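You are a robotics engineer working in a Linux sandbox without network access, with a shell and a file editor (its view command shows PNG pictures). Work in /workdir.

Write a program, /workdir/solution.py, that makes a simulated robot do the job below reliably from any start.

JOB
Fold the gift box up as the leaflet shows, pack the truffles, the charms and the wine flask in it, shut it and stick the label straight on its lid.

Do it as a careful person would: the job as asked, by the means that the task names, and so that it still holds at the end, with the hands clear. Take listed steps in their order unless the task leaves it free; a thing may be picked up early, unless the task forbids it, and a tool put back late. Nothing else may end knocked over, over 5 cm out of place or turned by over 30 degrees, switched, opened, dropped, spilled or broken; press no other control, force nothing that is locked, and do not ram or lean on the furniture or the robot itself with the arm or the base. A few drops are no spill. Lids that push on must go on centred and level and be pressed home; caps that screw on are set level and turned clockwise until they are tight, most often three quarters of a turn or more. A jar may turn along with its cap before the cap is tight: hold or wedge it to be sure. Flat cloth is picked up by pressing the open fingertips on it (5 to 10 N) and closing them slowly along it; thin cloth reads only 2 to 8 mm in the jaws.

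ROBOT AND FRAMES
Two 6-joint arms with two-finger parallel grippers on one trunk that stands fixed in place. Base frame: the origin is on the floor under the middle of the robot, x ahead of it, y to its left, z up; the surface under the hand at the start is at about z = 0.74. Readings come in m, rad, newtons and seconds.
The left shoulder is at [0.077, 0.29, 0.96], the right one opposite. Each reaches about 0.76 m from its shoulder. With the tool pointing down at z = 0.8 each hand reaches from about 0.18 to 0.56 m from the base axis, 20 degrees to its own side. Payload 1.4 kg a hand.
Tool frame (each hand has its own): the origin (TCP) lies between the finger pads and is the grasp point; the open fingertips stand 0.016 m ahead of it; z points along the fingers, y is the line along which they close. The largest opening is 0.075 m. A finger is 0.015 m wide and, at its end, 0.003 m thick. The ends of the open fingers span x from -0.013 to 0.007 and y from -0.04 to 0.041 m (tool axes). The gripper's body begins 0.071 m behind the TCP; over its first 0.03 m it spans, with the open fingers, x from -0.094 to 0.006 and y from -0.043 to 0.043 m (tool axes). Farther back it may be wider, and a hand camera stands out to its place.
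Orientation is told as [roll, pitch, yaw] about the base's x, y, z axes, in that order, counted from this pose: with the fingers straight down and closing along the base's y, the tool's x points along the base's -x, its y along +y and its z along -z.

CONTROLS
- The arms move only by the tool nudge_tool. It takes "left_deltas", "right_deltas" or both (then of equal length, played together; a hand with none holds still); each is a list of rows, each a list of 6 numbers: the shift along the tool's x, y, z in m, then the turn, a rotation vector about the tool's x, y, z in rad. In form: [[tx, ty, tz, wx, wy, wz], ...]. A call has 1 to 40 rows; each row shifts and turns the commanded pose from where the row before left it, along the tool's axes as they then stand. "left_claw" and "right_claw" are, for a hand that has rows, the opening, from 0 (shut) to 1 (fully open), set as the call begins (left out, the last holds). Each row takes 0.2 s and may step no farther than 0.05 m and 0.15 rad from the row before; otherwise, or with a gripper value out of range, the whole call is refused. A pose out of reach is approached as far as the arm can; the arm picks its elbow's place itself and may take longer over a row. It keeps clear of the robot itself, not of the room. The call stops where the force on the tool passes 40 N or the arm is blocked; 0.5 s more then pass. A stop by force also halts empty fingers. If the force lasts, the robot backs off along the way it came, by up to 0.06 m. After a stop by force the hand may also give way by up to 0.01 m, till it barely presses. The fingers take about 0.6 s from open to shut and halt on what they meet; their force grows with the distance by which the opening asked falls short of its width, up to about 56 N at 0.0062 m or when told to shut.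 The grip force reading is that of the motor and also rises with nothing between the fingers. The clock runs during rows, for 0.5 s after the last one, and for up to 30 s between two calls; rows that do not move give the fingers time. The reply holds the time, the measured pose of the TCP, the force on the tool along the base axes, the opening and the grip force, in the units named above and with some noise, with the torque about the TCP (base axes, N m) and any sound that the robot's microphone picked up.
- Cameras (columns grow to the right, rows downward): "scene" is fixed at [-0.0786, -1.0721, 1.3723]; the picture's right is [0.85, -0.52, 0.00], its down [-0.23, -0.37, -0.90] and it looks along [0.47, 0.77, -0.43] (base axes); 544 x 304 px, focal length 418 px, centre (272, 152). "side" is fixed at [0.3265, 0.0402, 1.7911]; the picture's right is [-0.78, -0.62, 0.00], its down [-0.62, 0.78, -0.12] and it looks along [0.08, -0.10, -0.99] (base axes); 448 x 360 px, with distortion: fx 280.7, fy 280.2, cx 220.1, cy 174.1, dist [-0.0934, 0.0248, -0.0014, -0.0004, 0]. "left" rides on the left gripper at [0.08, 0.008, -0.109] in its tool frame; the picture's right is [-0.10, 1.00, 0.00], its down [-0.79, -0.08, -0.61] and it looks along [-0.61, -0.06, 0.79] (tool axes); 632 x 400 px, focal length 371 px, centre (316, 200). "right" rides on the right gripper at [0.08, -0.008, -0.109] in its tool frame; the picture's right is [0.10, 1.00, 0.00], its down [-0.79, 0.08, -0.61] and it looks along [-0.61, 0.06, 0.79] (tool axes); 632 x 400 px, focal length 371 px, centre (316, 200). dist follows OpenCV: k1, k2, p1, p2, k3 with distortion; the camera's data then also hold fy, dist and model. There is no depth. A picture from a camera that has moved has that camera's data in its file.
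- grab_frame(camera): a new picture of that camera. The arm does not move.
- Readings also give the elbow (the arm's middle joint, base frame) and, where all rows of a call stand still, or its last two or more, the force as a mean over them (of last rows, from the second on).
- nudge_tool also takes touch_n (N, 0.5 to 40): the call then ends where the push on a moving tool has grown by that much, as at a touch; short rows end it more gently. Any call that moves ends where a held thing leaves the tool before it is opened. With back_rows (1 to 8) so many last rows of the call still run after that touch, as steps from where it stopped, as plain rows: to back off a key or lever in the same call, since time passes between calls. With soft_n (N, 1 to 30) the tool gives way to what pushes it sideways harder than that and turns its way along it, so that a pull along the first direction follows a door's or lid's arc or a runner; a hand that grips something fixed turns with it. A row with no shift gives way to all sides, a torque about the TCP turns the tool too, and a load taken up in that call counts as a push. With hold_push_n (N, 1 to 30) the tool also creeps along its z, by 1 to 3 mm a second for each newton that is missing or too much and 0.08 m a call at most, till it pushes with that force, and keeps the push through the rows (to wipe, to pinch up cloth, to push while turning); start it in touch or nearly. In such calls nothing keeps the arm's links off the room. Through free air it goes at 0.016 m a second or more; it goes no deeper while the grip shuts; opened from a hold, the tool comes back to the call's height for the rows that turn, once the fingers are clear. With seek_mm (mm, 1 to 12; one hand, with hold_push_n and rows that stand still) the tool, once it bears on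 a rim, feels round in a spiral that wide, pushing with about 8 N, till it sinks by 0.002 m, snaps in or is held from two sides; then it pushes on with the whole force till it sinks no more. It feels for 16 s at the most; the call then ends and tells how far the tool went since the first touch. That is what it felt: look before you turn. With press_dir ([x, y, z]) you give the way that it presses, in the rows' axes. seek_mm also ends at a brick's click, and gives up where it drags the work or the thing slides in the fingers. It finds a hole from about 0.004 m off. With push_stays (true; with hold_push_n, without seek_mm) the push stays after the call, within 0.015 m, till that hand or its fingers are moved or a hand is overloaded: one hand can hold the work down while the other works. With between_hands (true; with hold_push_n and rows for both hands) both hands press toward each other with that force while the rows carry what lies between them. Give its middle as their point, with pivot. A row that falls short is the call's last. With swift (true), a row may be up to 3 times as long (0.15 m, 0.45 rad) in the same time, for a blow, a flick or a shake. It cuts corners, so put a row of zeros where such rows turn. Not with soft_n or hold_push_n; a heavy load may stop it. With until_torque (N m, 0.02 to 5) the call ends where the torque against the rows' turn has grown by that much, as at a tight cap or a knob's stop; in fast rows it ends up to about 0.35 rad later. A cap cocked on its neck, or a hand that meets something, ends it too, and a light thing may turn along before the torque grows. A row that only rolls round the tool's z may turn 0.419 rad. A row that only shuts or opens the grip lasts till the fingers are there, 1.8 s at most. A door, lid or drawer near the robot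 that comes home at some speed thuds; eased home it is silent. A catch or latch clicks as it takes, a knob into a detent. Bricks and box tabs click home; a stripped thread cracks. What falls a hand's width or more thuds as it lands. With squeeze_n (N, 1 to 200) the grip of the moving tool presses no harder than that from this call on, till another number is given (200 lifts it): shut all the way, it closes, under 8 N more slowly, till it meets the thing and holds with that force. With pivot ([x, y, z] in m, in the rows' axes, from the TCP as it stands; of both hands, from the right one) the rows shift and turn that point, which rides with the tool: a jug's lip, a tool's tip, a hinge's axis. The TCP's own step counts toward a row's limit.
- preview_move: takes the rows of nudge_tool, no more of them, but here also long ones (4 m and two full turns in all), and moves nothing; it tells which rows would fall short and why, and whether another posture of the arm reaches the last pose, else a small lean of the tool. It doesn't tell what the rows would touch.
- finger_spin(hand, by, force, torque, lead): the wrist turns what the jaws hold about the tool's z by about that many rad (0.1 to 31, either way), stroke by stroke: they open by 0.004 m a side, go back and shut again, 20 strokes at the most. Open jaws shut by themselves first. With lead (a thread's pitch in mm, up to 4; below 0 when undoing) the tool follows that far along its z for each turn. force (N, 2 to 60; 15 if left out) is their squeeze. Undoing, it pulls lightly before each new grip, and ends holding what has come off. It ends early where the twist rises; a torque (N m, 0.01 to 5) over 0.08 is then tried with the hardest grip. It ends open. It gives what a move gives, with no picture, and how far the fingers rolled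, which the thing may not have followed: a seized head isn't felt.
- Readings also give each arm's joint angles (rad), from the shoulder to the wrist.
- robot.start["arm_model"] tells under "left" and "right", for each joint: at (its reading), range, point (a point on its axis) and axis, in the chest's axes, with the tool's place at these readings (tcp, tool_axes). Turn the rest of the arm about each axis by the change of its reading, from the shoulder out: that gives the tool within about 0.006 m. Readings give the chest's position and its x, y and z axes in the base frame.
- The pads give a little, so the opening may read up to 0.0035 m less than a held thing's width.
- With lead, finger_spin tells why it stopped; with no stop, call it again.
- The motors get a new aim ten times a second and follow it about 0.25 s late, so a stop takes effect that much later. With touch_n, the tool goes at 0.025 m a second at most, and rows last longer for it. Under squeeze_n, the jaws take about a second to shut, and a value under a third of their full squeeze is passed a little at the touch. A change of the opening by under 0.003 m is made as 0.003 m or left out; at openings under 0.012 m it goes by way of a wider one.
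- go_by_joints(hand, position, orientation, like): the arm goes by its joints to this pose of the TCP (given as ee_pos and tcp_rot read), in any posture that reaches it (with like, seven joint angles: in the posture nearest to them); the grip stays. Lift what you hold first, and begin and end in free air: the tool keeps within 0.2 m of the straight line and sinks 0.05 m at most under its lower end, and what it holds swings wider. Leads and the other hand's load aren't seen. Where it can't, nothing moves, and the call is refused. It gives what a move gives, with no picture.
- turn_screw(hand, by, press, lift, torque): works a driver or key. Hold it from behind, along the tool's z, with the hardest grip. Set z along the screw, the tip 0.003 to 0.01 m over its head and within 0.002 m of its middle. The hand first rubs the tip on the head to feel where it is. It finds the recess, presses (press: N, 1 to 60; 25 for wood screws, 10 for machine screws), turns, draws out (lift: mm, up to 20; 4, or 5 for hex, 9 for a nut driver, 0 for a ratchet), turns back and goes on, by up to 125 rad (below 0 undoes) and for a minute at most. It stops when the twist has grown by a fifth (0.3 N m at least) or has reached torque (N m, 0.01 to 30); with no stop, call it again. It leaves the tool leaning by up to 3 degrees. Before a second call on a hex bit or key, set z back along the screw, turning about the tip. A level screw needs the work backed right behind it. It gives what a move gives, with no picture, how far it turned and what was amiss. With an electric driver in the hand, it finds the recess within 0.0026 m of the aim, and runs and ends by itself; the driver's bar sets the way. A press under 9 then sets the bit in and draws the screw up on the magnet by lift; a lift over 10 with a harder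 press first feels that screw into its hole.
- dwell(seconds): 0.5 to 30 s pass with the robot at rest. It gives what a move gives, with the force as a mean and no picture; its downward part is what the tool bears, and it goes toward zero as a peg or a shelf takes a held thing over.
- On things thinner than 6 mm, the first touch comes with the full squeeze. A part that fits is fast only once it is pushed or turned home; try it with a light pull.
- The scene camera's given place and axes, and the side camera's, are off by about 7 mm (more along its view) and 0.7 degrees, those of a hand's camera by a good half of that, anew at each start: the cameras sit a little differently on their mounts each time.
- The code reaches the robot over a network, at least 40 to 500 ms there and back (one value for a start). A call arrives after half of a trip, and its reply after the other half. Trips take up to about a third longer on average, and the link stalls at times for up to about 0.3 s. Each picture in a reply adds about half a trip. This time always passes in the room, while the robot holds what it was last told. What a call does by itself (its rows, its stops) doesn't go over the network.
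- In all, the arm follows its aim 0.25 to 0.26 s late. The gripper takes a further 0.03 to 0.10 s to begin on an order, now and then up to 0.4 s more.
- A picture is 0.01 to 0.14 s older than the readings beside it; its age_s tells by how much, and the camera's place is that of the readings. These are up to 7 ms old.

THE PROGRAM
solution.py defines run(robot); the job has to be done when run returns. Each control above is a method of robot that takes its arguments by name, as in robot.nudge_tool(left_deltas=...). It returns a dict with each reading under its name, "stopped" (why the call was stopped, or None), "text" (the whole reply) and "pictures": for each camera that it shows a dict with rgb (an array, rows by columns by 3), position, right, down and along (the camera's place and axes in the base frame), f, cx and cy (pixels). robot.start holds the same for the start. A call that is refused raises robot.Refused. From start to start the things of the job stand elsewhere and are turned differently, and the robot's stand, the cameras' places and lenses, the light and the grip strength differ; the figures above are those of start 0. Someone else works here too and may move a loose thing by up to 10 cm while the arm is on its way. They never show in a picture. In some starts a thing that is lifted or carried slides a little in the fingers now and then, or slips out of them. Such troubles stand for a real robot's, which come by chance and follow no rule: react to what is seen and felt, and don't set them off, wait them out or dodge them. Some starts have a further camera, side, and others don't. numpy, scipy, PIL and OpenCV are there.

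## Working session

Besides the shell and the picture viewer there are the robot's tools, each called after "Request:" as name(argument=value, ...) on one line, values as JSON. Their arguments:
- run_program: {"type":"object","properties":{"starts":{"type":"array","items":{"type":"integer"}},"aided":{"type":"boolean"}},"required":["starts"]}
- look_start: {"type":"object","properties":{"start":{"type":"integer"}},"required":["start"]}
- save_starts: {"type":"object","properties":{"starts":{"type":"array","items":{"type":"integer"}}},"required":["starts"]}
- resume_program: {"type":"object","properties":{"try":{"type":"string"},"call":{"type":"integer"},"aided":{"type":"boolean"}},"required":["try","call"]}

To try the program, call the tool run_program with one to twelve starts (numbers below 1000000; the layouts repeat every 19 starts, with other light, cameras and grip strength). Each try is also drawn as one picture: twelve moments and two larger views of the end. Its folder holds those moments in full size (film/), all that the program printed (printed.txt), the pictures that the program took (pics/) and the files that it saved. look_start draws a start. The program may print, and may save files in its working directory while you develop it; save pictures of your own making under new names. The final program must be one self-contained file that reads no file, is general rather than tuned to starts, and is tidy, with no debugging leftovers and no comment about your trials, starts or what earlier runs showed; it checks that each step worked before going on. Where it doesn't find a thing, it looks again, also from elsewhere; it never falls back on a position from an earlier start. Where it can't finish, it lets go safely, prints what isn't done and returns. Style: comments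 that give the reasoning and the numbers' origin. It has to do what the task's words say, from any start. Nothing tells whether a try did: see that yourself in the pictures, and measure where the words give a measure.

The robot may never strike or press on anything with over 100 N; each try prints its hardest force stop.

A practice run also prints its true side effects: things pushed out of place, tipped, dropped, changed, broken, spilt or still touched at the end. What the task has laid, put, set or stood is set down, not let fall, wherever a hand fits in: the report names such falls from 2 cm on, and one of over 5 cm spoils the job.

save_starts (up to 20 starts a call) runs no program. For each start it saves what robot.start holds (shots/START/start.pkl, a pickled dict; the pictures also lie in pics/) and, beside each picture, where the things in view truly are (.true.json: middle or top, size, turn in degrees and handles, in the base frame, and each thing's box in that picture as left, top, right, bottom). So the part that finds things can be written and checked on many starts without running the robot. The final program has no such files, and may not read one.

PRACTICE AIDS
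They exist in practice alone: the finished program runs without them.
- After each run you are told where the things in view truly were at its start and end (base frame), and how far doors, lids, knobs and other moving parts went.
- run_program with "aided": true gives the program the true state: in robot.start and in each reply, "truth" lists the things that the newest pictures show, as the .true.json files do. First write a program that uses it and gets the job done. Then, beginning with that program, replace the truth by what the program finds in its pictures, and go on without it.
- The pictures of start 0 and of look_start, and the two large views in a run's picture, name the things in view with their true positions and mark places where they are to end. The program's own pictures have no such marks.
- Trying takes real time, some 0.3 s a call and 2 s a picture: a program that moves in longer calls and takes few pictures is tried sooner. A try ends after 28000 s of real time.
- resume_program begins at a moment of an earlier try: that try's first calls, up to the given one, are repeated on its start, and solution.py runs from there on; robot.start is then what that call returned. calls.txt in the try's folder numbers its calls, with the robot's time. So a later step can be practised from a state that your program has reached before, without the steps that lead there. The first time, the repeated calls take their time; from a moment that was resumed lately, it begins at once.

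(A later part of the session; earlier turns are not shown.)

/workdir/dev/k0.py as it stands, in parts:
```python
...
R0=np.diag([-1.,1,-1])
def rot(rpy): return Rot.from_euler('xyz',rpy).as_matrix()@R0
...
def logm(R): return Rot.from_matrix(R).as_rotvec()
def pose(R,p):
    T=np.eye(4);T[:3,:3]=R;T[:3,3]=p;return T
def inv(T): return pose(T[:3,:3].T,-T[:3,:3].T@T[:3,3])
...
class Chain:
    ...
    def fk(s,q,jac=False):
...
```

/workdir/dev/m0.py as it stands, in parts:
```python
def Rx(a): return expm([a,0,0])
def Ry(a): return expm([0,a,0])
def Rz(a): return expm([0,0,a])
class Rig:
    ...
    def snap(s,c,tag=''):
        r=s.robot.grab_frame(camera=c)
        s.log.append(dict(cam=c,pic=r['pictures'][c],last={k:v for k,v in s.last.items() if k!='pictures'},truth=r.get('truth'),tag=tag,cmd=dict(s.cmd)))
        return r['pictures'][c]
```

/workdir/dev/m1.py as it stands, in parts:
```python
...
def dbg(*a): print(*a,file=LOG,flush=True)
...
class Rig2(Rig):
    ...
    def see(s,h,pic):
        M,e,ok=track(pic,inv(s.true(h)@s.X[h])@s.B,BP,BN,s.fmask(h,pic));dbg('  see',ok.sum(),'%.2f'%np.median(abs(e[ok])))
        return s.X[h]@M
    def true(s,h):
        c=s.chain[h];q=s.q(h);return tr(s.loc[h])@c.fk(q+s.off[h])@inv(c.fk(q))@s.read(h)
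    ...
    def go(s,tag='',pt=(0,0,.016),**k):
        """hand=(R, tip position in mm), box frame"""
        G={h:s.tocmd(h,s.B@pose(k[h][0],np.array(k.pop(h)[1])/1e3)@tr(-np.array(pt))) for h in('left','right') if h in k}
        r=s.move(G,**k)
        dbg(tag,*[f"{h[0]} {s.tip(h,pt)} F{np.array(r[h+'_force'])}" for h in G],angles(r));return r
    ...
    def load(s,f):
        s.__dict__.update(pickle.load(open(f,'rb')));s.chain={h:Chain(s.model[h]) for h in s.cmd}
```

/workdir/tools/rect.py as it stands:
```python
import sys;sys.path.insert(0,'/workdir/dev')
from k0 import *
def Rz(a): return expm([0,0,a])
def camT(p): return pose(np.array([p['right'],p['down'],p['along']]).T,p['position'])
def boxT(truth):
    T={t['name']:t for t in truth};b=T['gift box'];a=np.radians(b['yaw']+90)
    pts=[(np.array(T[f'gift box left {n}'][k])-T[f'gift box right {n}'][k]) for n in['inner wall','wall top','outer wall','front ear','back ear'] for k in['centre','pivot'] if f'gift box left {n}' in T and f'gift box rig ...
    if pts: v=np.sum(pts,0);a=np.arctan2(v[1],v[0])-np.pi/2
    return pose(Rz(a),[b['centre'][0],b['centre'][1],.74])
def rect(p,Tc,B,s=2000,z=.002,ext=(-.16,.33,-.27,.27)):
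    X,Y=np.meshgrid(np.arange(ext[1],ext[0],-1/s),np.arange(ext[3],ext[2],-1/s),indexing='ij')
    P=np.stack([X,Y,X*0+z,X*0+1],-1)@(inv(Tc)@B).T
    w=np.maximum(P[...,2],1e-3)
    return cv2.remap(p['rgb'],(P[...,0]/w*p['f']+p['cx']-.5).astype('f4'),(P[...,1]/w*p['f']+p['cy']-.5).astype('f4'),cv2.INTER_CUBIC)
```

Request:
run_program(starts=[2], aided=true)

```text
start 2: the program ran to its end; ended at 105 s after 51 calls; force stops 0; side effects: gift box is still touched; picture: runs/010_start2/film.png
truly, at the start (base frame, m): gift box middle [0.384, 0.037, 0.741], turned -110.0 degrees; truffles middle [0.471, 0.39, 0.753], turned -82.0 degrees; gift box inside top [0.387, 0.036, 0.743], turned -110.0 degrees; charms middle [0.387, 0.378, 0.753], turned -82.0 degrees; wine flask middle [0.555, 0.403, 0.755], turned 8.0 degrees; label middle [0.399, -0.316, 0.815], turned -74.0 degrees; label feeder middle [0.441, -0.304, 0.777], turned -74.0 degrees; gift box left front ear middle [0.339, 0.177, 0.741], turned to -0.0 degrees (shut 90.0, open 0.0); gift box left wall top middle [0.442, 0.195, 0.741], turned to 0.0 degrees (shut 90.0, open 0.0); gift box left inner wall middle [0.456, 0.23, 0.741], turned to 0.0 degrees (shut 90.0, open 0.0); gift box left outer wall middle [0.429, 0.158, 0.741], turned to -0.0 degrees (shut 90.0, open 0.0); gift box front wall middle [0.298, 0.069, 0.741], turned to 0.0 degrees (shut 90.0, open 0.0); gift box right inner wall middle [0.312, -0.156, 0.741], turned to 0.0 degrees (shut 90.0, open 0.0); gift tray middle [0.471, 0.39, 0.746], turned -82.0 degrees; gift box left back ear middle [0.509, 0.114, 0.741], turned to 0.0 degrees (shut 90.0, open 0.0); gift box right wall top middle [0.325, -0.12, 0.741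], turned to 0.0 degrees (shut 90.0, open 0.0)
truly, at the end (base frame, m): gift box middle [0.391, 0.041, 0.741], turned -111.0 degrees; truffles middle [0.471, 0.39, 0.753], turned -82.0 degrees; gift box inside top [0.395, 0.04, 0.743], turned -111.0 degrees; charms middle [0.387, 0.378, 0.753], turned -82.0 degrees; wine flask middle [0.555, 0.403, 0.755], turned 8.0 degrees; label middle [0.399, -0.316, 0.815], turned -74.0 degrees; gift box right outer wall middle [0.345, -0.079, 0.741], turned to 0.0 degrees (shut 90.0, open 0.0); gift box right back ear middle [0.434, -0.099, 0.742], turned to 0.0 degrees (shut 90.0, open 0.0); gift box right wall top middle [0.331, -0.115, 0.742], turned to -0.0 degrees (shut 90.0, open 0.0); gift box left front ear middle [0.348, 0.181, 0.742], turned to -0.0 degrees (shut 90.0, open 0.0); gift box front wall middle [0.305, 0.074, 0.742], turned to 0.2 degrees (shut 90.0, open 0.0); gift box left outer wall middle [0.437, 0.162, 0.742], turned to 0.0 degrees (shut 90.0, open 0.0); gift box back wall middle [0.477, 0.008, 0.741], turned to 0.0 degrees (shut 90.0, open 0.0); gift box right front ear middle [0.265, -0.034, 0.742], turned to 0.0 degrees (shut 90.0, open 0.0); gift box right inner wall middle [0.317, -0.151, 0.742], turned to -0.0 degrees (shut 90.0, open 0.0); gift box left wall top middle [0.451, 0.198, 0.742], turned to -0.0 degrees (shut 90.0, open 0.0)
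truly, parts that move: gift box left front ear turns from 90 (shut) to 0 (open) degrees: -0 at the start, -0 to -0 on the way, -0 at the end; gift box left wall top turns from 90 (shut) to 0 (open) degrees: 0 at the start, 0 to 0 on the way, -0 at the end; gift box left inner wall turns from 90 (shut) to 0 (open) degrees: 0 at the start, 0 to 0 on the way, 0 at the end; gift box left outer wall turns from 90 (shut) to 0 (open) degrees: -0 at the start, -0 to -0 on the way, 0 at the end; gift box front wall turns from 90 (shut) to 0 (open) degrees: 0 at the start, 0 to 0.3 on the way, 0.2 at the end; gift box right inner wall turns from 90 (shut) to 0 (open) degrees: 0 at the start, 0 to 0 on the way, -0 at the end; gift box left back ear turns from 90 (shut) to 0 (open) degrees: 0 at the start, 0 to 0 on the way, -0 at the end; gift box right wall top turns from 90 (shut) to 0 (open) degrees: 0 at the start, 0 to 0 on the way, -0 at the end
```

```bash
cd /workdir; cat runs/010*/dbg.txt | grep -v '^ l\|see'
```

```text
left offs [ 0.1 -0.4  1.7 -1.9 -0.5 -1.5] [ 0.9 -1.1 -2.2 -0.9  0.7  1.3 -1.6 -0.8 -1.6  2.0 -0.9  2.0]
right offs [ 1.8  0.5  0.0 -1.9  2.9 -2.6] [ 0.8  1.8 -1.3 -0.8 -0.6  1.5  0.4  0.9 -1.8  1.6 -1.7  1.6]
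SAVED state at call 20
 r [ 28.5 -70.4  39.6] F[-2.3 -0.2  0.8] box(384 37 741 y-20 t0)
R z4 r [ 28.6 -70.2   4.1] F[-0.9 -0.1  0.4] box(384 37 741 y-20 t0)
R z-5 r [ 30.8 -66.7   0.5] F[-3.9 -3.1 13.4] box(387 40 741 y-20 t0)
down l [-140.8   60.6   -1.7] F[-1.6  0.4  7.8] box(387 40 741 y-20 t0)
in l [-136.7   61.6   -2.0] F[-5.1  1.7  4.6] box(387 40 741 y-20 t0)
a5 l [-120.3   59.2    4.9] F[ 0.7 -0.4  0.1] box(389 40 741 y-21 t0)
a15 l [-115.3   58.7   14.9] F[-0.1 -0.4 -1.5] box(389 40 741 y-21 t0)
a25 l [-111.2   58.4   25.3] F[ 1.4 -1.2 -1.1] box(389 40 741 y-21 t0)
a35 l [-106.2   59.1   34.0] F[ 0.2 -0.2 -2.5] box(389 40 741 y-21 t0)
a45 l [-99.5  58.8  42.2] F[ 0.0 -0.7 -0.9] box(389 40 741 y-21 t0)
push45 l [-96.0  59.1  39.2] F[-3.1  2.1  1.0] box(389 40 741 y-21 t0)
  rel l [-117.5   59.3   11.6] F[ 0.5  0.1 -0.4] box(389 40 741 y-21 t0)
push60 l [-84.3  59.9  47.1] F[-1.0 -0.1 -1.1] box(390 41 741 y-21 t0)
  rel l [-109.7   59.2   14.7] F[-0.2 -0.1  1.1] box(390 41 741 y-21 t0)
push75 l [-73.4  60.7  54.0] F[-1.0  0.9  0.3] box(390 41 741 y-21 t0)
  rel l [-76.0  52.5  34.2] F[ 1.8  3.1 12.1] box(390 41 741 y-21 t0)
push90 l [-57.1  60.4  55.7] F[-2.4  1.7  0.1] box(390 41 741 y-21 t0)
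  rel l [-95.7  61.6  39.0] F[ 0.9 -2.0 -0.9] box(390 41 741 y-21 t0)
close l [-112.5   60.3   48.7] F[ 0.0  2.0 -0.3] box(390 41 741 y-21 t0)
push110 l [-37.0  59.7  51.7] F[ 1.4 -0.6 -0.5] box(390 41 741 y-21 t0)
  rel l [-79.0  59.6  49.0] F[ 1.1 -1.0  0.2] box(390 41 741 y-21 t0)
push130 l [-27.9  65.4  44.4] F[-2.6  3.6  0.6] box(391 41 741 y-21 t0)
  rel l [-60.7  61.6  54.8] F[ 2.2 -0.8 -0.4] box(391 41 741 y-21 t0)
push150 l [-13.4  64.1  30.5] F[-0.4  2.2  2.0] box(391 41 741 y-21 t0)
  rel l [-40.8  66.6  53.2] F[ 4.8  1.2 -2.1] box(391 41 741 y-21 t0)
box(391 41 741 y-21 t0)
```

```bash
cd /workdir; cat > dev/e6.py <<'E'
def run(robot):
    g=Rig2(robot);g.load('/workdir/runs/010_start2/state.pkl');D=[]
    def rec(h,tag,snap=True):
        d=dict(tag=tag,h=h,cmd=g.cmd[h].copy(),last={k:v for k,v in g.last.items() if k.startswith(h)})
        if snap: d['pic']=g.snap(h);d['true']=g.B@inv(g.see(h,d['pic']));d['est']=g.true(h)
        D.append(d)
    h='right';R=Rz(.3)@R0;p=np.array([-60,-60,110])
    for d in([30,0,0],[-30,0,0],[0,30,0],[0,-30,0],[0,0,30],[0,0,-30]):
        g.go(right=(R,p+d));g.go(right=(R,p),still=2);rec(h,('rep',d))
    for dR in(Rz(.3),Rz(-.3),Rx(.2),Rx(-.2),Ry(.15),Ry(-.15)):
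        g.go(right=(dR@R,p));g.go(right=(R,p),still=2);rec(h,('rep',logm(dR).round(1)))
    # press on the bare table in front of the right flap, the blank in view
    R=Rz(.6)@R0;p=np.array([-90,-175,0])
    g.go(right=(R,p+[0,0,60]),right_claw=0);g.go(right=(R,p+[0,0,10]),v=.015,still=2);rec(h,'above')
    for d in([0,0,-2],[0,0,-5],[0,0,-9],[10,0,-9],[20,0,-9],[0,0,-9],[-15,0,-9],[0,0,-9],[0,12,-9],[0,-12,-9],[0,0,-9],[0,0,-4],[0,0,0],[0,0,10]):
        g.go(right=(R,p+d),v=.005,still=3);rec(h,('press',d))
    g.go(right=(R,p+[0,0,100]))
    for R,nm in((R0,'0'),(Rz(1.57)@R0,'+90'),(Rz(-1.2)@R0,'-70'),(Ry(-.35)@Rz(1.57)@R0,'+90 tilt20'),(Ry(-.5)@R0,'0 tilt30')):
      for y in(-.25,-.1,.05):
        C=g.cmd[h];A=pose(R,[.38,y,.78]);rows=[list(map(float,np.r_[C[:3,:3].T@(A[:3,3]-C[:3,3]),logm(C[:3,:3].T@R)]))]+[list(map(float,np.r_[R.T@[-.01,0,0],0,0,0]))]*30
        t=robot.preview_move(right_deltas=rows)['text'];dbg('PV',nm,y,t[22:40],t[t.find('('):][:70])
    pickle.dump(D,open('D.pkl','wb'))
E
cat dev/k0.py dev/m0.py dev/m1.py dev/e6.py > solution.py
```

```text
(no output)
```

Request:
resume_program(try="010_start2", call=19, aided=true)

```text
start 2: the program ran to its end; ended at 92 s after 83 calls; force stops 0; side effects: none; picture: runs/011_start2/film.png
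truly, at the start (base frame, m): gift box middle [0.384, 0.037, 0.741], turned -110.0 degrees; truffles middle [0.471, 0.39, 0.753], turned -82.0 degrees; gift box inside top [0.387, 0.036, 0.743], turned -110.0 degrees; charms middle [0.387, 0.378, 0.753], turned -82.0 degrees; wine flask middle [0.555, 0.403, 0.755], turned 8.0 degrees; label middle [0.399, -0.316, 0.815], turned -74.0 degrees; label feeder middle [0.441, -0.304, 0.777], turned -74.0 degrees; gift box left front ear middle [0.339, 0.177, 0.741], turned to -0.0 degrees (shut 90.0, open 0.0); gift box left wall top middle [0.442, 0.195, 0.741], turned to 0.0 degrees (shut 90.0, open 0.0); gift box left inner wall middle [0.456, 0.23, 0.741], turned to 0.0 degrees (shut 90.0, open 0.0); gift box left outer wall middle [0.429, 0.158, 0.741], turned to -0.0 degrees (shut 90.0, open 0.0); gift box front wall middle [0.298, 0.069, 0.741], turned to 0.0 degrees (shut 90.0, open 0.0); gift box right inner wall middle [0.312, -0.156, 0.741], turned to 0.0 degrees (shut 90.0, open 0.0); gift tray middle [0.471, 0.39, 0.746], turned -82.0 degrees; gift box left back ear middle [0.509, 0.114, 0.741], turned to 0.0 degrees (shut 90.0, open 0.0); gift box right wall top middle [0.325, -0.12, 0.741], turned to 0.0 degrees (shut 90.0, open 0.0)
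truly, at the end (base frame, m): gift box middle [0.384, 0.037, 0.741], turned -110.0 degrees; truffles middle [0.471, 0.39, 0.753], turned -82.0 degrees; gift box inside top [0.387, 0.036, 0.743], turned -110.0 degrees; charms middle [0.387, 0.378, 0.753], turned -82.0 degrees; wine flask middle [0.555, 0.403, 0.755], turned 8.0 degrees; label middle [0.399, -0.316, 0.815], turned -74.0 degrees; gift box right front ear middle [0.259, -0.039, 0.741], turned to -0.0 degrees (shut 90.0, open 0.0); gift box right wall top middle [0.325, -0.12, 0.741], turned to 0.0 degrees (shut 90.0, open 0.0); gift box right inner wall middle [0.312, -0.156, 0.741], turned to 0.0 degrees (shut 90.0, open 0.0); gift box right outer wall middle [0.339, -0.084, 0.741], turned to -0.0 degrees (shut 90.0, open 0.0); gift box front wall middle [0.298, 0.069, 0.741], turned to 0.0 degrees (shut 90.0, open 0.0); gift box right back ear middle [0.428, -0.102, 0.741], turned to 0.0 degrees (shut 90.0, open 0.0); gift box left front ear middle [0.339, 0.177, 0.741], turned to -0.0 degrees (shut 90.0, open 0.0); gift box back wall middle [0.47, 0.005, 0.741], turned to -0.0 degrees (shut 90.0, open 0.0); gift box right lid wing middle [0.517, -0.128, 0.741], turned to 0.0 degrees (shut 90.0, open 0.0); label feeder middle [0.441, -0.304, 0.777], turned -74.0 degrees
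truly, parts that move: gift box left front ear turns from 90 (shut) to 0 (open) degrees: -0 at the start, -0 to -0 on the way, -0 at the end; gift box left wall top turns from 90 (shut) to 0 (open) degrees: 0 at the start, 0 to 0 on the way, 0 at the end; gift box left inner wall turns from 90 (shut) to 0 (open) degrees: 0 at the start, 0 to 0 on the way, 0 at the end; gift box left outer wall turns from 90 (shut) to 0 (open) degrees: -0 at the start, -0 to -0 on the way, -0 at the end; gift box front wall turns from 90 (shut) to 0 (open) degrees: 0 at the start, 0 to 0 on the way, 0 at the end; gift box right inner wall turns from 90 (shut) to 0 (open) degrees: 0 at the start, 0 to 0 on the way, 0 at the end; gift box left back ear turns from 90 (shut) to 0 (open) degrees: 0 at the start, 0 to 0 on the way, 0 at the end; gift box right wall top turns from 90 (shut) to 0 (open) degrees: 0 at the start, 0 to 0 on the way, 0 at the end
```

```bash
cd /workdir; grep 'PV\|!!\|UNR' runs/011*/dbg.txt; python3 - <<'E'
import sys;sys.path.insert(0,'tools')
from rect import *
np.set_printoptions(precision=1,floatmode='fixed',suppress=True,linewidth=200)
D=pickle.load(open('runs/011_start2/D.pkl','rb'));S=pickle.load(open('runs/010_start2/state.pkl','rb'));c=Chain(S['model']['right'])
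for d in D:
    l=d['last'];q=np.array(l['right_joint angles'])[J];Tr=pose(rot(l['right_tcp_rot']),l['right_ee_pos'])
    T,Jm,_,_=c.fk(q,True);dq=np.linalg.solve(Jm,np.r_[d['cmd'][:3,3]-Tr[:3,3],logm(d['cmd'][:3,:3]@Tr[:3,:3].T)])
    tau=Jm.T@np.r_[l['right_force'],l['right_moment']]
    e=np.r_[d['true'][:3,3]-d['est'][:3,3],logm(d['true'][:3,:3]@d['est'][:3,:3].T)]
    print(d['tag'][1],'dq mrad',dq*1e3,'tau*10',tau*10,'F',np.array(l['right_force']),'err mm',e[:3]*1e3,'eq',np.linalg.solve(Jm,e)*1e3)
E
```

```text
PV 0 -0.25 short: row 21, 22, (row 21: the arm would meet the robot's body; short by 0.011 m and 0.0
PV 0 -0.1 short: row 23, 24, (row 23: the arm would meet the robot's body; short by 0.011 m and 0.0
PV 0 0.05 short: row 23, 24, (row 23: the arm would meet the robot's body; short by 0.011 m and 0.0
PV +90 -0.25 short: row 19, 20, (row 19: the arm would meet the robot's body; short by 0.007 m and 0.0
PV +90 -0.1 short: row 19, 20, (row 19: the arm would meet the robot's body; short by 0.007 m and 0.0
PV +90 0.05 short: row 19, 20, (row 19: the arm would meet the robot's body; short by 0.007 m and 0.0
PV -70 -0.25 short: row 19, 20, (row 19: the arm would meet the robot's body; short by 0.004 m and 0.0
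PV -70 -0.1 short: row 19, 20, (row 19: the arm would meet the robot's body; short by 0.004 m and 0.0
PV -70 0.05 short: row 9, 10,  (row 9: joint 6 at its end (1 is at the shoulder); short by 0.007 m an
PV +90 tilt20 -0.25 short: row 16, 17, (row 16: the arm would meet the robot's body; short by 0.004 m and 0.0
PV +90 tilt20 -0.1 short: row 16, 17, (row 16: the arm would meet the robot's body; short by 0.004 m and 0.0
PV +90 tilt20 0.05 short: row 16, 17, (row 16: the arm would meet the robot's body; short by 0.004 m and 0.0
PV 0 tilt30 -0.25 short: row 9, 10,  (row 9: the arm would meet the robot's body; short by 0.012 m and 0.0 
PV 0 tilt30 -0.1 short: row 9, 10,  (row 9: the arm would meet the robot's body; short by 0.013 m and 0.0 
PV 0 tilt30 0.05 short: row 9, 10,  (row 9: the arm would meet the robot's body; short by 0.013 m and 0.0 
[30, 0, 0] dq mrad [-0.7 -1.0 -1.1  0.3 -6.3  3.8] tau*10 [ 0.6 -2.9 -5.8 -3.7 -0.4  0.9] F [0.9 1.4 0.4] err mm [-1.6 -2.1  0.7] eq [ -1.3 -20.7  29.4 -19.2  -1.4  -4.7]
[-30, 0, 0] dq mrad [-2.0  4.3 -5.7  6.5 -4.8 -3.7] tau*10 [-1.4  3.0  6.6  4.6  1.1 -0.6] F [-1.0 -1.7 -0.3] err mm [-0.1 -2.9  1.1] eq [ -5.1 -20.4  27.2 -18.4  -0.7  -5.4]
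[0, 30, 0] dq mrad [-2.3  0.9 -5.2  2.1 -5.4 -1.8] tau*10 [-4.0 -0.5 -6.7 -6.0  1.2  0.8] F [ 2.4  1.3 -0.4] err mm [-1.6 -2.1  0.9] eq [ -1.1 -20.9  29.1 -18.7  -1.0  -3.4]
[0, -30, 0] dq mrad [-2.8  7.7 -7.5  6.7 -5.8  1.4] tau*10 [-0.9  0.2  5.2  4.8  1.0 -1.0] F [-1.1 -1.8  0.4] err mm [-0.3 -2.8  0.9] eq [ -5.0 -19.4  26.6 -17.3  -1.4  -3.8]
[0, 0, 30] dq mrad [-2.2  3.6  0.7 -0.2 -5.5  0.1] tau*10 [ 1.7 -6.4 -4.2  0.0 -1.0 -0.2] F [-0.1  0.4  1.7] err mm [-0.6 -2.9  1.1] eq [ -4.7 -20.7  28.2 -17.9  -1.5  -5.3]
[0, 0, -30] dq mrad [-4.3  1.3 -4.6  3.9 -5.7 -1.9] tau*10 [ 1.5  3.9  2.5 -0.5  0.1 -0.1] F [-0.4  0.1 -1.2] err mm [-0.2 -2.4  0.5] eq [ -3.5 -17.6  25.1 -17.7   0.7  -2.5]
[0.0 0.0 0.3] dq mrad [-0.0 -2.5  0.9 -0.1  1.5  4.4] tau*10 [-1.5 -3.6 -9.5 -6.8 -0.0  0.9] F [2.2 2.0 0.3] err mm [-1.8 -1.4  0.5] eq [  1.4 -18.7  26.7 -18.2   1.6  -0.8]
[ 0.0  0.0 -0.3] dq mrad [ 0.3 -1.4  2.1 -0.8  0.1 -1.3] tau*10 [-1.8 -0.0 -2.6 -2.4  0.6  0.4] F [ 1.0  0.5 -0.2] err mm [-0.6 -2.7  0.7] eq [ -4.1 -21.1  29.9 -20.1  -0.9  -3.5]
[0.2 0.0 0.0] dq mrad [ 1.3  4.3 -4.8  5.6  5.7  3.4] tau*10 [ 0.5  1.9  5.9  4.4  0.2 -0.8] F [-1.3 -1.4 -0.1] err mm [-0.5 -2.6  1.1] eq [ -3.6 -20.6  27.5 -18.2   0.3  -3.7]
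[-0.2  0.0  0.0] dq mrad [-2.8 -2.7 -0.2  0.7 -5.3 -3.2] tau*10 [ 2.4 -0.6 -8.5 -7.8 -1.4  1.6] F [ 1.6  3.0 -0.6] err mm [-1.7 -1.4  0.4] eq [  1.6 -19.3  27.6 -19.4   2.4  -0.8]
[0.0 0.2 0.0] dq mrad [ 0.3 -3.5  2.5 -0.0  4.4 -1.3] tau*10 [-0.7 -2.6 -5.2 -3.5 -0.2  0.7] F [1.0 1.0 0.3] err mm [-1.4 -2.4  1.0] eq [ -2.0 -21.5  29.5 -18.8  -0.7  -3.6]
[ 0.0 -0.2  0.0] dq mrad [-0.5  2.6 -1.9  0.8 -2.3  0.9] tau*10 [-1.9  3.0  7.4  5.2  1.7 -1.0] F [-1.1 -2.1 -0.3] err mm [-0.7 -2.5  1.3] eq [ -3.5 -20.8  27.2 -17.5  -0.9  -3.5]
b dq mrad [ 1.3  1.9  0.4 -2.0 -3.5 -3.6] tau*10 [ 0.5 -0.1  1.5  1.5 -0.6  0.3] F [-0.5 -0.1  0.5] err mm [-2.3  1.7  2.8] eq [  5.0 -28.5  27.1 -23.4  -7.9   5.3]
[0, 0, -2] dq mrad [-1.4  3.4 -1.7 -1.4 -3.4 -4.3] tau*10 [ 1.1 -0.6  2.1  1.9 -1.0  0.2] F [-0.8 -0.2  0.8] err mm [-1.3  1.1  2.4] eq [  2.3 -29.3  31.2 -30.7  -5.8   3.1]
[0, 0, -5] dq mrad [ 0.5  2.5 -1.9 -0.3 -3.4 -4.4] tau*10 [ 1.6  4.0  7.5  4.0 -0.5 -0.2] F [-1.5 -0.8 -0.2] err mm [-1.7  1.6  2.4] eq [  4.6 -29.4  31.3 -31.2  -5.9   3.5]
[0, 0, -9] dq mrad [-1.0  3.1 -2.0  0.2 -3.9 -5.9] tau*10 [-1.0 -2.1 -2.3 -0.5  0.2  0.2] F [0.5 0.1 0.6] err mm [-1.4  1.4  2.2] eq [  4.0 -26.8  28.6 -29.0  -4.4   3.9]
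[10, 0, -9] dq mrad [ -0.7   1.7  -3.3 -10.8  21.5  -3.5] tau*10 [ 5.7 -1.7 -0.1  1.0 -3.7  0.8] F [-1.5  1.5  0.9] err mm [-2.6  1.7  2.1] eq [  5.0 -31.6  38.1 -39.0  -9.4   3.2]
[20, 0, -9] dq mrad [ -5.1   2.1  -6.1 -24.4  47.0 -10.4] tau*10 [13.4  4.0 12.7  8.3 -8.0  1.3] F [-5.4  1.6  1.1] err mm [-3.4  2.0  2.2] eq [  6.4 -30.0  35.7 -34.0 -11.2   4.7]
[0, 0, -9] dq mrad [ 0.6 -1.3 -2.0  2.1  7.7  4.6] tau*10 [-1.7  0.7 -1.9 -1.8  0.5 -0.2] F [ 0.9  0.0 -0.8] err mm [-0.9  0.7  1.7] eq [  0.2 -26.2  31.2 -33.1  -5.7   3.2]
[-15, 0, -9] dq mrad [-1.8 -2.8  2.0 -2.9  1.4  4.3] tau*10 [-1.2 -1.0 -5.9 -4.0  0.4  0.4] F [ 1.3  1.0 -0.9] err mm [ 4.0 -1.4 -0.5] eq [-43.1  18.1 -15.8   7.8 -53.5 -39.4]
[0, 0, -9] dq mrad [-3.0 -3.5  5.3 -1.0  0.9 -2.0] tau*10 [ 1.1 -0.0  3.8  2.9 -1.2 -0.3] F [-1.0 -0.6  0.9] err mm [-1.8  1.4  1.9] eq [  4.1 -30.6  37.1 -40.0  -6.8   1.1]
[0, 12, -9] dq mrad [ -1.4  -0.8   0.5 -12.4   1.9   5.1] tau*10 [ 0.5 -0.3  9.9  7.8 -0.6 -0.7] F [-2.1 -2.2  2.4] err mm [-0.7 -0.0  1.9] eq [ -0.8 -27.7  32.6 -32.4  -3.6   2.1]
[0, -12, -9] dq mrad [-5.7 -7.4  9.6 -9.4  0.5 -5.5] tau*10 [ 0.5 -0.5 -5.2 -3.7 -0.1  0.7] F [ 0.8  1.3 -1.0] err mm [-2.1  2.9  1.9] eq [ 14.5 -26.4  27.4 -28.9   5.0  18.9]
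[0, 0, -9] dq mrad [-1.2 -4.5  4.6  0.4  0.8  3.8] tau*10 [-3.4  1.2  6.1  4.2  1.2 -0.6] F [-0.3 -2.1  0.9] err mm [-0.7  0.7  2.0] eq [ -0.2 -29.2  33.8 -35.8  -5.7   2.3]
[0, 0, -4] dq mrad [-3.0 -9.3  6.1 -0.8  1.4  1.1] tau*10 [ 2.0  0.0 -1.0 -0.9 -1.1 -0.2] F [-0.2  0.6 -0.3] err mm [-1.1  0.8  2.0] eq [  0.5 -28.3  32.3 -33.5  -6.7   2.4]
[0, 0, 0] dq mrad [-1.9 -6.4  6.5 -4.0  1.3  2.3] tau*10 [-0.6  1.8 -1.4 -2.2  0.8  0.4] F [ 0.5  0.4 -1.3] err mm [-1.4  1.0  1.8] eq [  1.7 -28.7  33.4 -34.7  -6.6   4.3]
[0, 0, 10] dq mrad [-2.5 -8.2  4.4 -0.2  1.4  1.6] tau*10 [-0.5  4.2  3.6  0.6  0.6  0.0] F [-0.2 -0.4 -1.3] err mm [-1.5  1.3  2.5] eq [  1.5 -25.7  24.6 -21.9  -8.2   6.7]
```

```bash
cd /workdir; ls; ls dev tools runs; cat dev/k0.py dev/m0.py dev/m1.py
```

```text
dev
pics
runs
shots
solution.py
start0
tools
v
dev:
__pycache__
e1.py
e2.py
e3.py
e4.py
e5.py
e6.py
k0.py
m0.py
m1.py

runs:
002_start0
003_start0
003_start7
004_start7
005_start16
006_start16
007_start18
008_start18
009_start0
010_start2
011_start2

tools:
__pycache__
fit0.py
half.json
kin.py
mont.py
mos.py
rect.py
tips.py
up.py
import numpy as np, cv2, pickle
from scipy.spatial.transform import Rotation as Rot
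R0=np.diag([-1.,1,-1])
def rot(rpy): return Rot.from_euler('xyz',rpy).as_matrix()@R0
def expm(v): return cv2.Rodrigues(np.asarray(v,float))[0]
def logm(R): return Rot.from_matrix(R).as_rotvec()
def pose(R,p):
    T=np.eye(4);T[:3,:3]=R;T[:3,3]=p;return T
def inv(T): return pose(T[:3,:3].T,-T[:3,:3].T@T[:3,3])
J=[0,1,3,4,5,6]
class Chain:
    def __init__(s,m,z=0.96):
        s.at=np.array(m['at'])[J]; s.rng=np.array(m['range'])[J]
        s.pt=np.array(m['point'])[J]+[0,0,z]; s.ax=np.array(m['axis'])[J]; s.ax/=np.linalg.norm(s.ax,axis=1)[:,None]
        s.T0=pose(Rot.from_matrix(np.array(m['tool_axes']).T).as_matrix(),np.array(m['tcp'])+[0,0,z])
    def fk(s,q,jac=False):
        T=np.eye(4);A=[];P=[]
        for a,p,d in zip(s.ax,s.pt,q-s.at):
            A.append(T[:3,:3]@a);P.append(T[:3,:3]@p+T[:3,3])
            R=expm(a*d);T=T@pose(R,p-R@p)
        T=T@s.T0
        if not jac: return T
        A=np.array(A);P=np.array(P)
        return T,np.vstack([np.cross(A,T[:3,3]-P).T,A.T]),A,P
    def ik(s,G,q=None,n=60):
        q=(s.at if q is None else q).copy()
        for i in range(n):
            T,Jm,_,_=s.fk(q,True)
            e=np.r_[G[:3,3]-T[:3,3],logm(G[:3,:3]@T[:3,:3].T)]
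            if np.abs(e).max()<1e-5:break
            d=np.linalg.solve(Jm.T@Jm+1e-5*np.eye(6),Jm.T@e)
            q=np.clip(q+d*min(1,.4/max(np.abs(d).max(),1e-9)),s.rng[:,0],s.rng[:,1])
        return q,np.linalg.norm(e[:3])+.1*np.linalg.norm(e[3:])
def Rx(a): return expm([a,0,0])
def Ry(a): return expm([0,a,0])
def Rz(a): return expm([0,0,a])
class Rig:
    def __init__(s,robot):
        s.robot=robot; s.last=robot.start; s.log=[]
        s.chain={h:Chain(robot.start['arm_model'][h]) for h in('left','right')} if 'arm_model' in robot.start else None
        s.cmd={h:s.read(h) for h in('left','right')}
    def read(s,h): return pose(rot(s.last[h+'_tcp_rot']),s.last[h+'_ee_pos'])
    def q(s,h): return np.array(s.last[h+'_joint angles'])[J]
    def move(s,goals,v=.04,w=.13,still=0,**k):
        n=1
        for h,G in goals.items():
            C=s.cmd[h]; n=max(n,int(np.ceil(max(np.linalg.norm(G[:3,3]-C[:3,3])/v,np.linalg.norm(logm(C[:3,:3].T@G[:3,:3]))/w))))
        for h,G in goals.items():
            C=s.cmd[h]; rv=logm(C[:3,:3].T@G[:3,:3]); rows=[]
            for i in range(n):
                Rc=C[:3,:3]@expm(rv*i/n)
                rows.append([float(x) for x in np.r_[Rc.T@(G[:3,3]-C[:3,3])/n,rv/n]])
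            k[h+'_deltas']=rows+[[0.]*6]*still; s.cmd[h]=G
        s.last=r=s.robot.nudge_tool(**k)
        ex=[l for l in r['text'].split('\n') if not l.startswith(('left_','right_','chest','time_s','left joints','right joints','stops so far'))]
        if ex: dbg('   !!',ex)
        for h in goals:
            if r['stopped'] or h+' hand out of reach' in r['text']: s.cmd[h]=s.read(h)
        return r
    def snap(s,c,tag=''):
        r=s.robot.grab_frame(camera=c)
        s.log.append(dict(cam=c,pic=r['pictures'][c],last={k:v for k,v in s.last.items() if k!='pictures'},truth=r.get('truth'),tag=tag,cmd=dict(s.cmd)))
        return r['pictures'][c]
import json
from scipy.ndimage import map_coordinates
from scipy.optimize import least_squares
np.set_printoptions(precision=1,floatmode='fixed',suppress=True,linewidth=170)
import sys;sys.path.insert(0,'/workdir/tools')
from fit0 import samples,track,redness,camT,boxT
from tips import apex
np.set_printoptions(precision=1,floatmode='fixed',suppress=True,linewidth=170)
BP,BN=samples(json.load(open('/workdir/tools/half.json')))
LOG=open('dbg.txt','w')
def dbg(*a): print(*a,file=LOG,flush=True)
def tr(p): return pose(np.eye(3),p)
SHORT={'front wall':'F','back wall':'B','lid':'L','tuck flap':'T'}
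for s_ in('left','right'):
    for n_,k_ in(('front ear','fe'),('back ear','be'),('outer wall','o'),('wall top','t'),('inner wall','i'),('lid wing','w')): SHORT[s_+' '+n_]=s_[0]+k_
def angles(r):
    o=[]
    for t in r.get('truth') or []:
        n=t['name'][9:]
        if n in SHORT and abs(t['now'])>.9: o.append('%s=%.0f'%(SHORT[n],t['now']))
        if t['name']=='gift box': o.append('box(%.0f %.0f %.0f y%.0f t%.0f)'%(*np.array(t['centre'])*1e3,t['yaw']+90,t['tilt']))
    return ' '.join(sorted(o))
class Rig2(Rig):
    def setup(s):
        s.off={h:np.zeros(6) for h in s.cmd};s.X={};s.model=s.robot.start['arm_model'];s.loc={h:np.zeros(3) for h in s.cmd};s.B=boxT(s.robot.start['truth'])
        park={'left':pose(rot([0,0,0]),[.25,.33,.95]),'right':pose(rot([0,0,0]),[.25,-.33,.95])};s.move(park)
        for h,sg in(('left',1),('right',-1)):
            D=[]
            for k,(p,yaw,pit) in enumerate((([-.03,0,.09],0,-.1),([-.04,sg*.1,.12],-sg*.6,0),([-.07,0,.15],0,0),([-.02,sg*.12,.1],-sg*1.2,0))):
                s.move({h:s.B@pose(Rz(yaw)@Ry(pit)@R0,p)},still=2);pic=s.snap(h);X=inv(s.read(h))@camT(pic)
                if k==0:
                    w=s.last[h+'_width']/2+.00175;r=[]
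                    for g in(-1,1):
                        c=(inv(X)@[.006,g*w,.0153,1])[:3];a=apex(pic,c[:2]/c[2]*pic['f']+[316,200]);r.append(X[:3,:3]@np.r_[(a-[316,200])/pic['f'],1])
                    t=np.linalg.lstsq(np.c_[-r[0],r[1]],[0,2*w,0],rcond=None)[0]
                    s.X[h]=pose(X[:3,:3],np.array([.006,0,.0153])-(r[0]*t[0]+r[1]*t[1])/2)
                D.append((s.q(h),s.read(h),s.B@inv(s.see(h,pic))))
            c=s.chain[h]
            def res(x): return np.r_[np.ravel([np.r_[(E:=inv(T)@c.fk(q+x)@inv(c.fk(q))@Tr)[:3,3]/.001,logm(E[:3,:3])/.008] for q,Tr,T in D]),x/.03]
            s.off[h]=least_squares(res,np.zeros(6)).x;dbg(h,'offs',np.degrees(s.off[h]),res(s.off[h])[:24].reshape(4,6)[:,:3].ravel())
            s.move({h:park[h]})
    def fmask(s,h,pic):
        m=np.zeros((400,632),'u1');w=s.last[h+'_width']/2
        for g in(-1,1):
            P=np.array([[x,g*(w+y),z,1] for x,z,ys in((6,16,2),(-6,16,2),(6,-20,17),(6,-54,30),(-37,-21,17),(-92,-46,30)) for y in(0,ys/1e3) for x,z in((x/1e3,z/1e3),)])@inv(s.X[h]).T
            cv2.fillConvexPoly(m,cv2.convexHull((P[:,:2]/P[:,2:3]*pic['f']+[316,200]).astype('i4')),1)
        m[315:]=1;return cv2.dilate(m,np.ones((11,11)))
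    def see(s,h,pic):
        M,e,ok=track(pic,inv(s.true(h)@s.X[h])@s.B,BP,BN,s.fmask(h,pic));dbg('  see',ok.sum(),'%.2f'%np.median(abs(e[ok])))
        return s.X[h]@M
    def true(s,h):
        c=s.chain[h];q=s.q(h);return tr(s.loc[h])@c.fk(q+s.off[h])@inv(c.fk(q))@s.read(h)
    def tocmd(s,h,G):
        c=s.chain[h];q,e=c.ik(tr(-s.loc[h])@G,s.q(h)+s.off[h])
        if e>1e-3: dbg('UNREACH',h,'%.3f'%e,np.degrees(q))
        return c.fk(q-s.off[h])
    def tip(s,h,pt=(0,0,.016)): return (inv(s.B)@s.true(h)@np.r_[pt,1])[:3]*1e3
    def go(s,tag='',pt=(0,0,.016),**k):
        """hand=(R, tip position in mm), box frame"""
        G={h:s.tocmd(h,s.B@pose(k[h][0],np.array(k.pop(h)[1])/1e3)@tr(-np.array(pt))) for h in('left','right') if h in k}
        r=s.move(G,**k)
        dbg(tag,*[f"{h[0]} {s.tip(h,pt)} F{np.array(r[h+'_force'])}" for h in G],angles(r));return r
    def save(s,name='state'): pickle.dump({k:v for k,v in s.__dict__.items() if k not in('robot','log','chain')},open(name+'.pkl','wb'));dbg('SAVED',name,'at call',s.robot._n)
    def load(s,f):
        s.__dict__.update(pickle.load(open(f,'rb')));s.chain={h:Chain(s.model[h]) for h in s.cmd}
```

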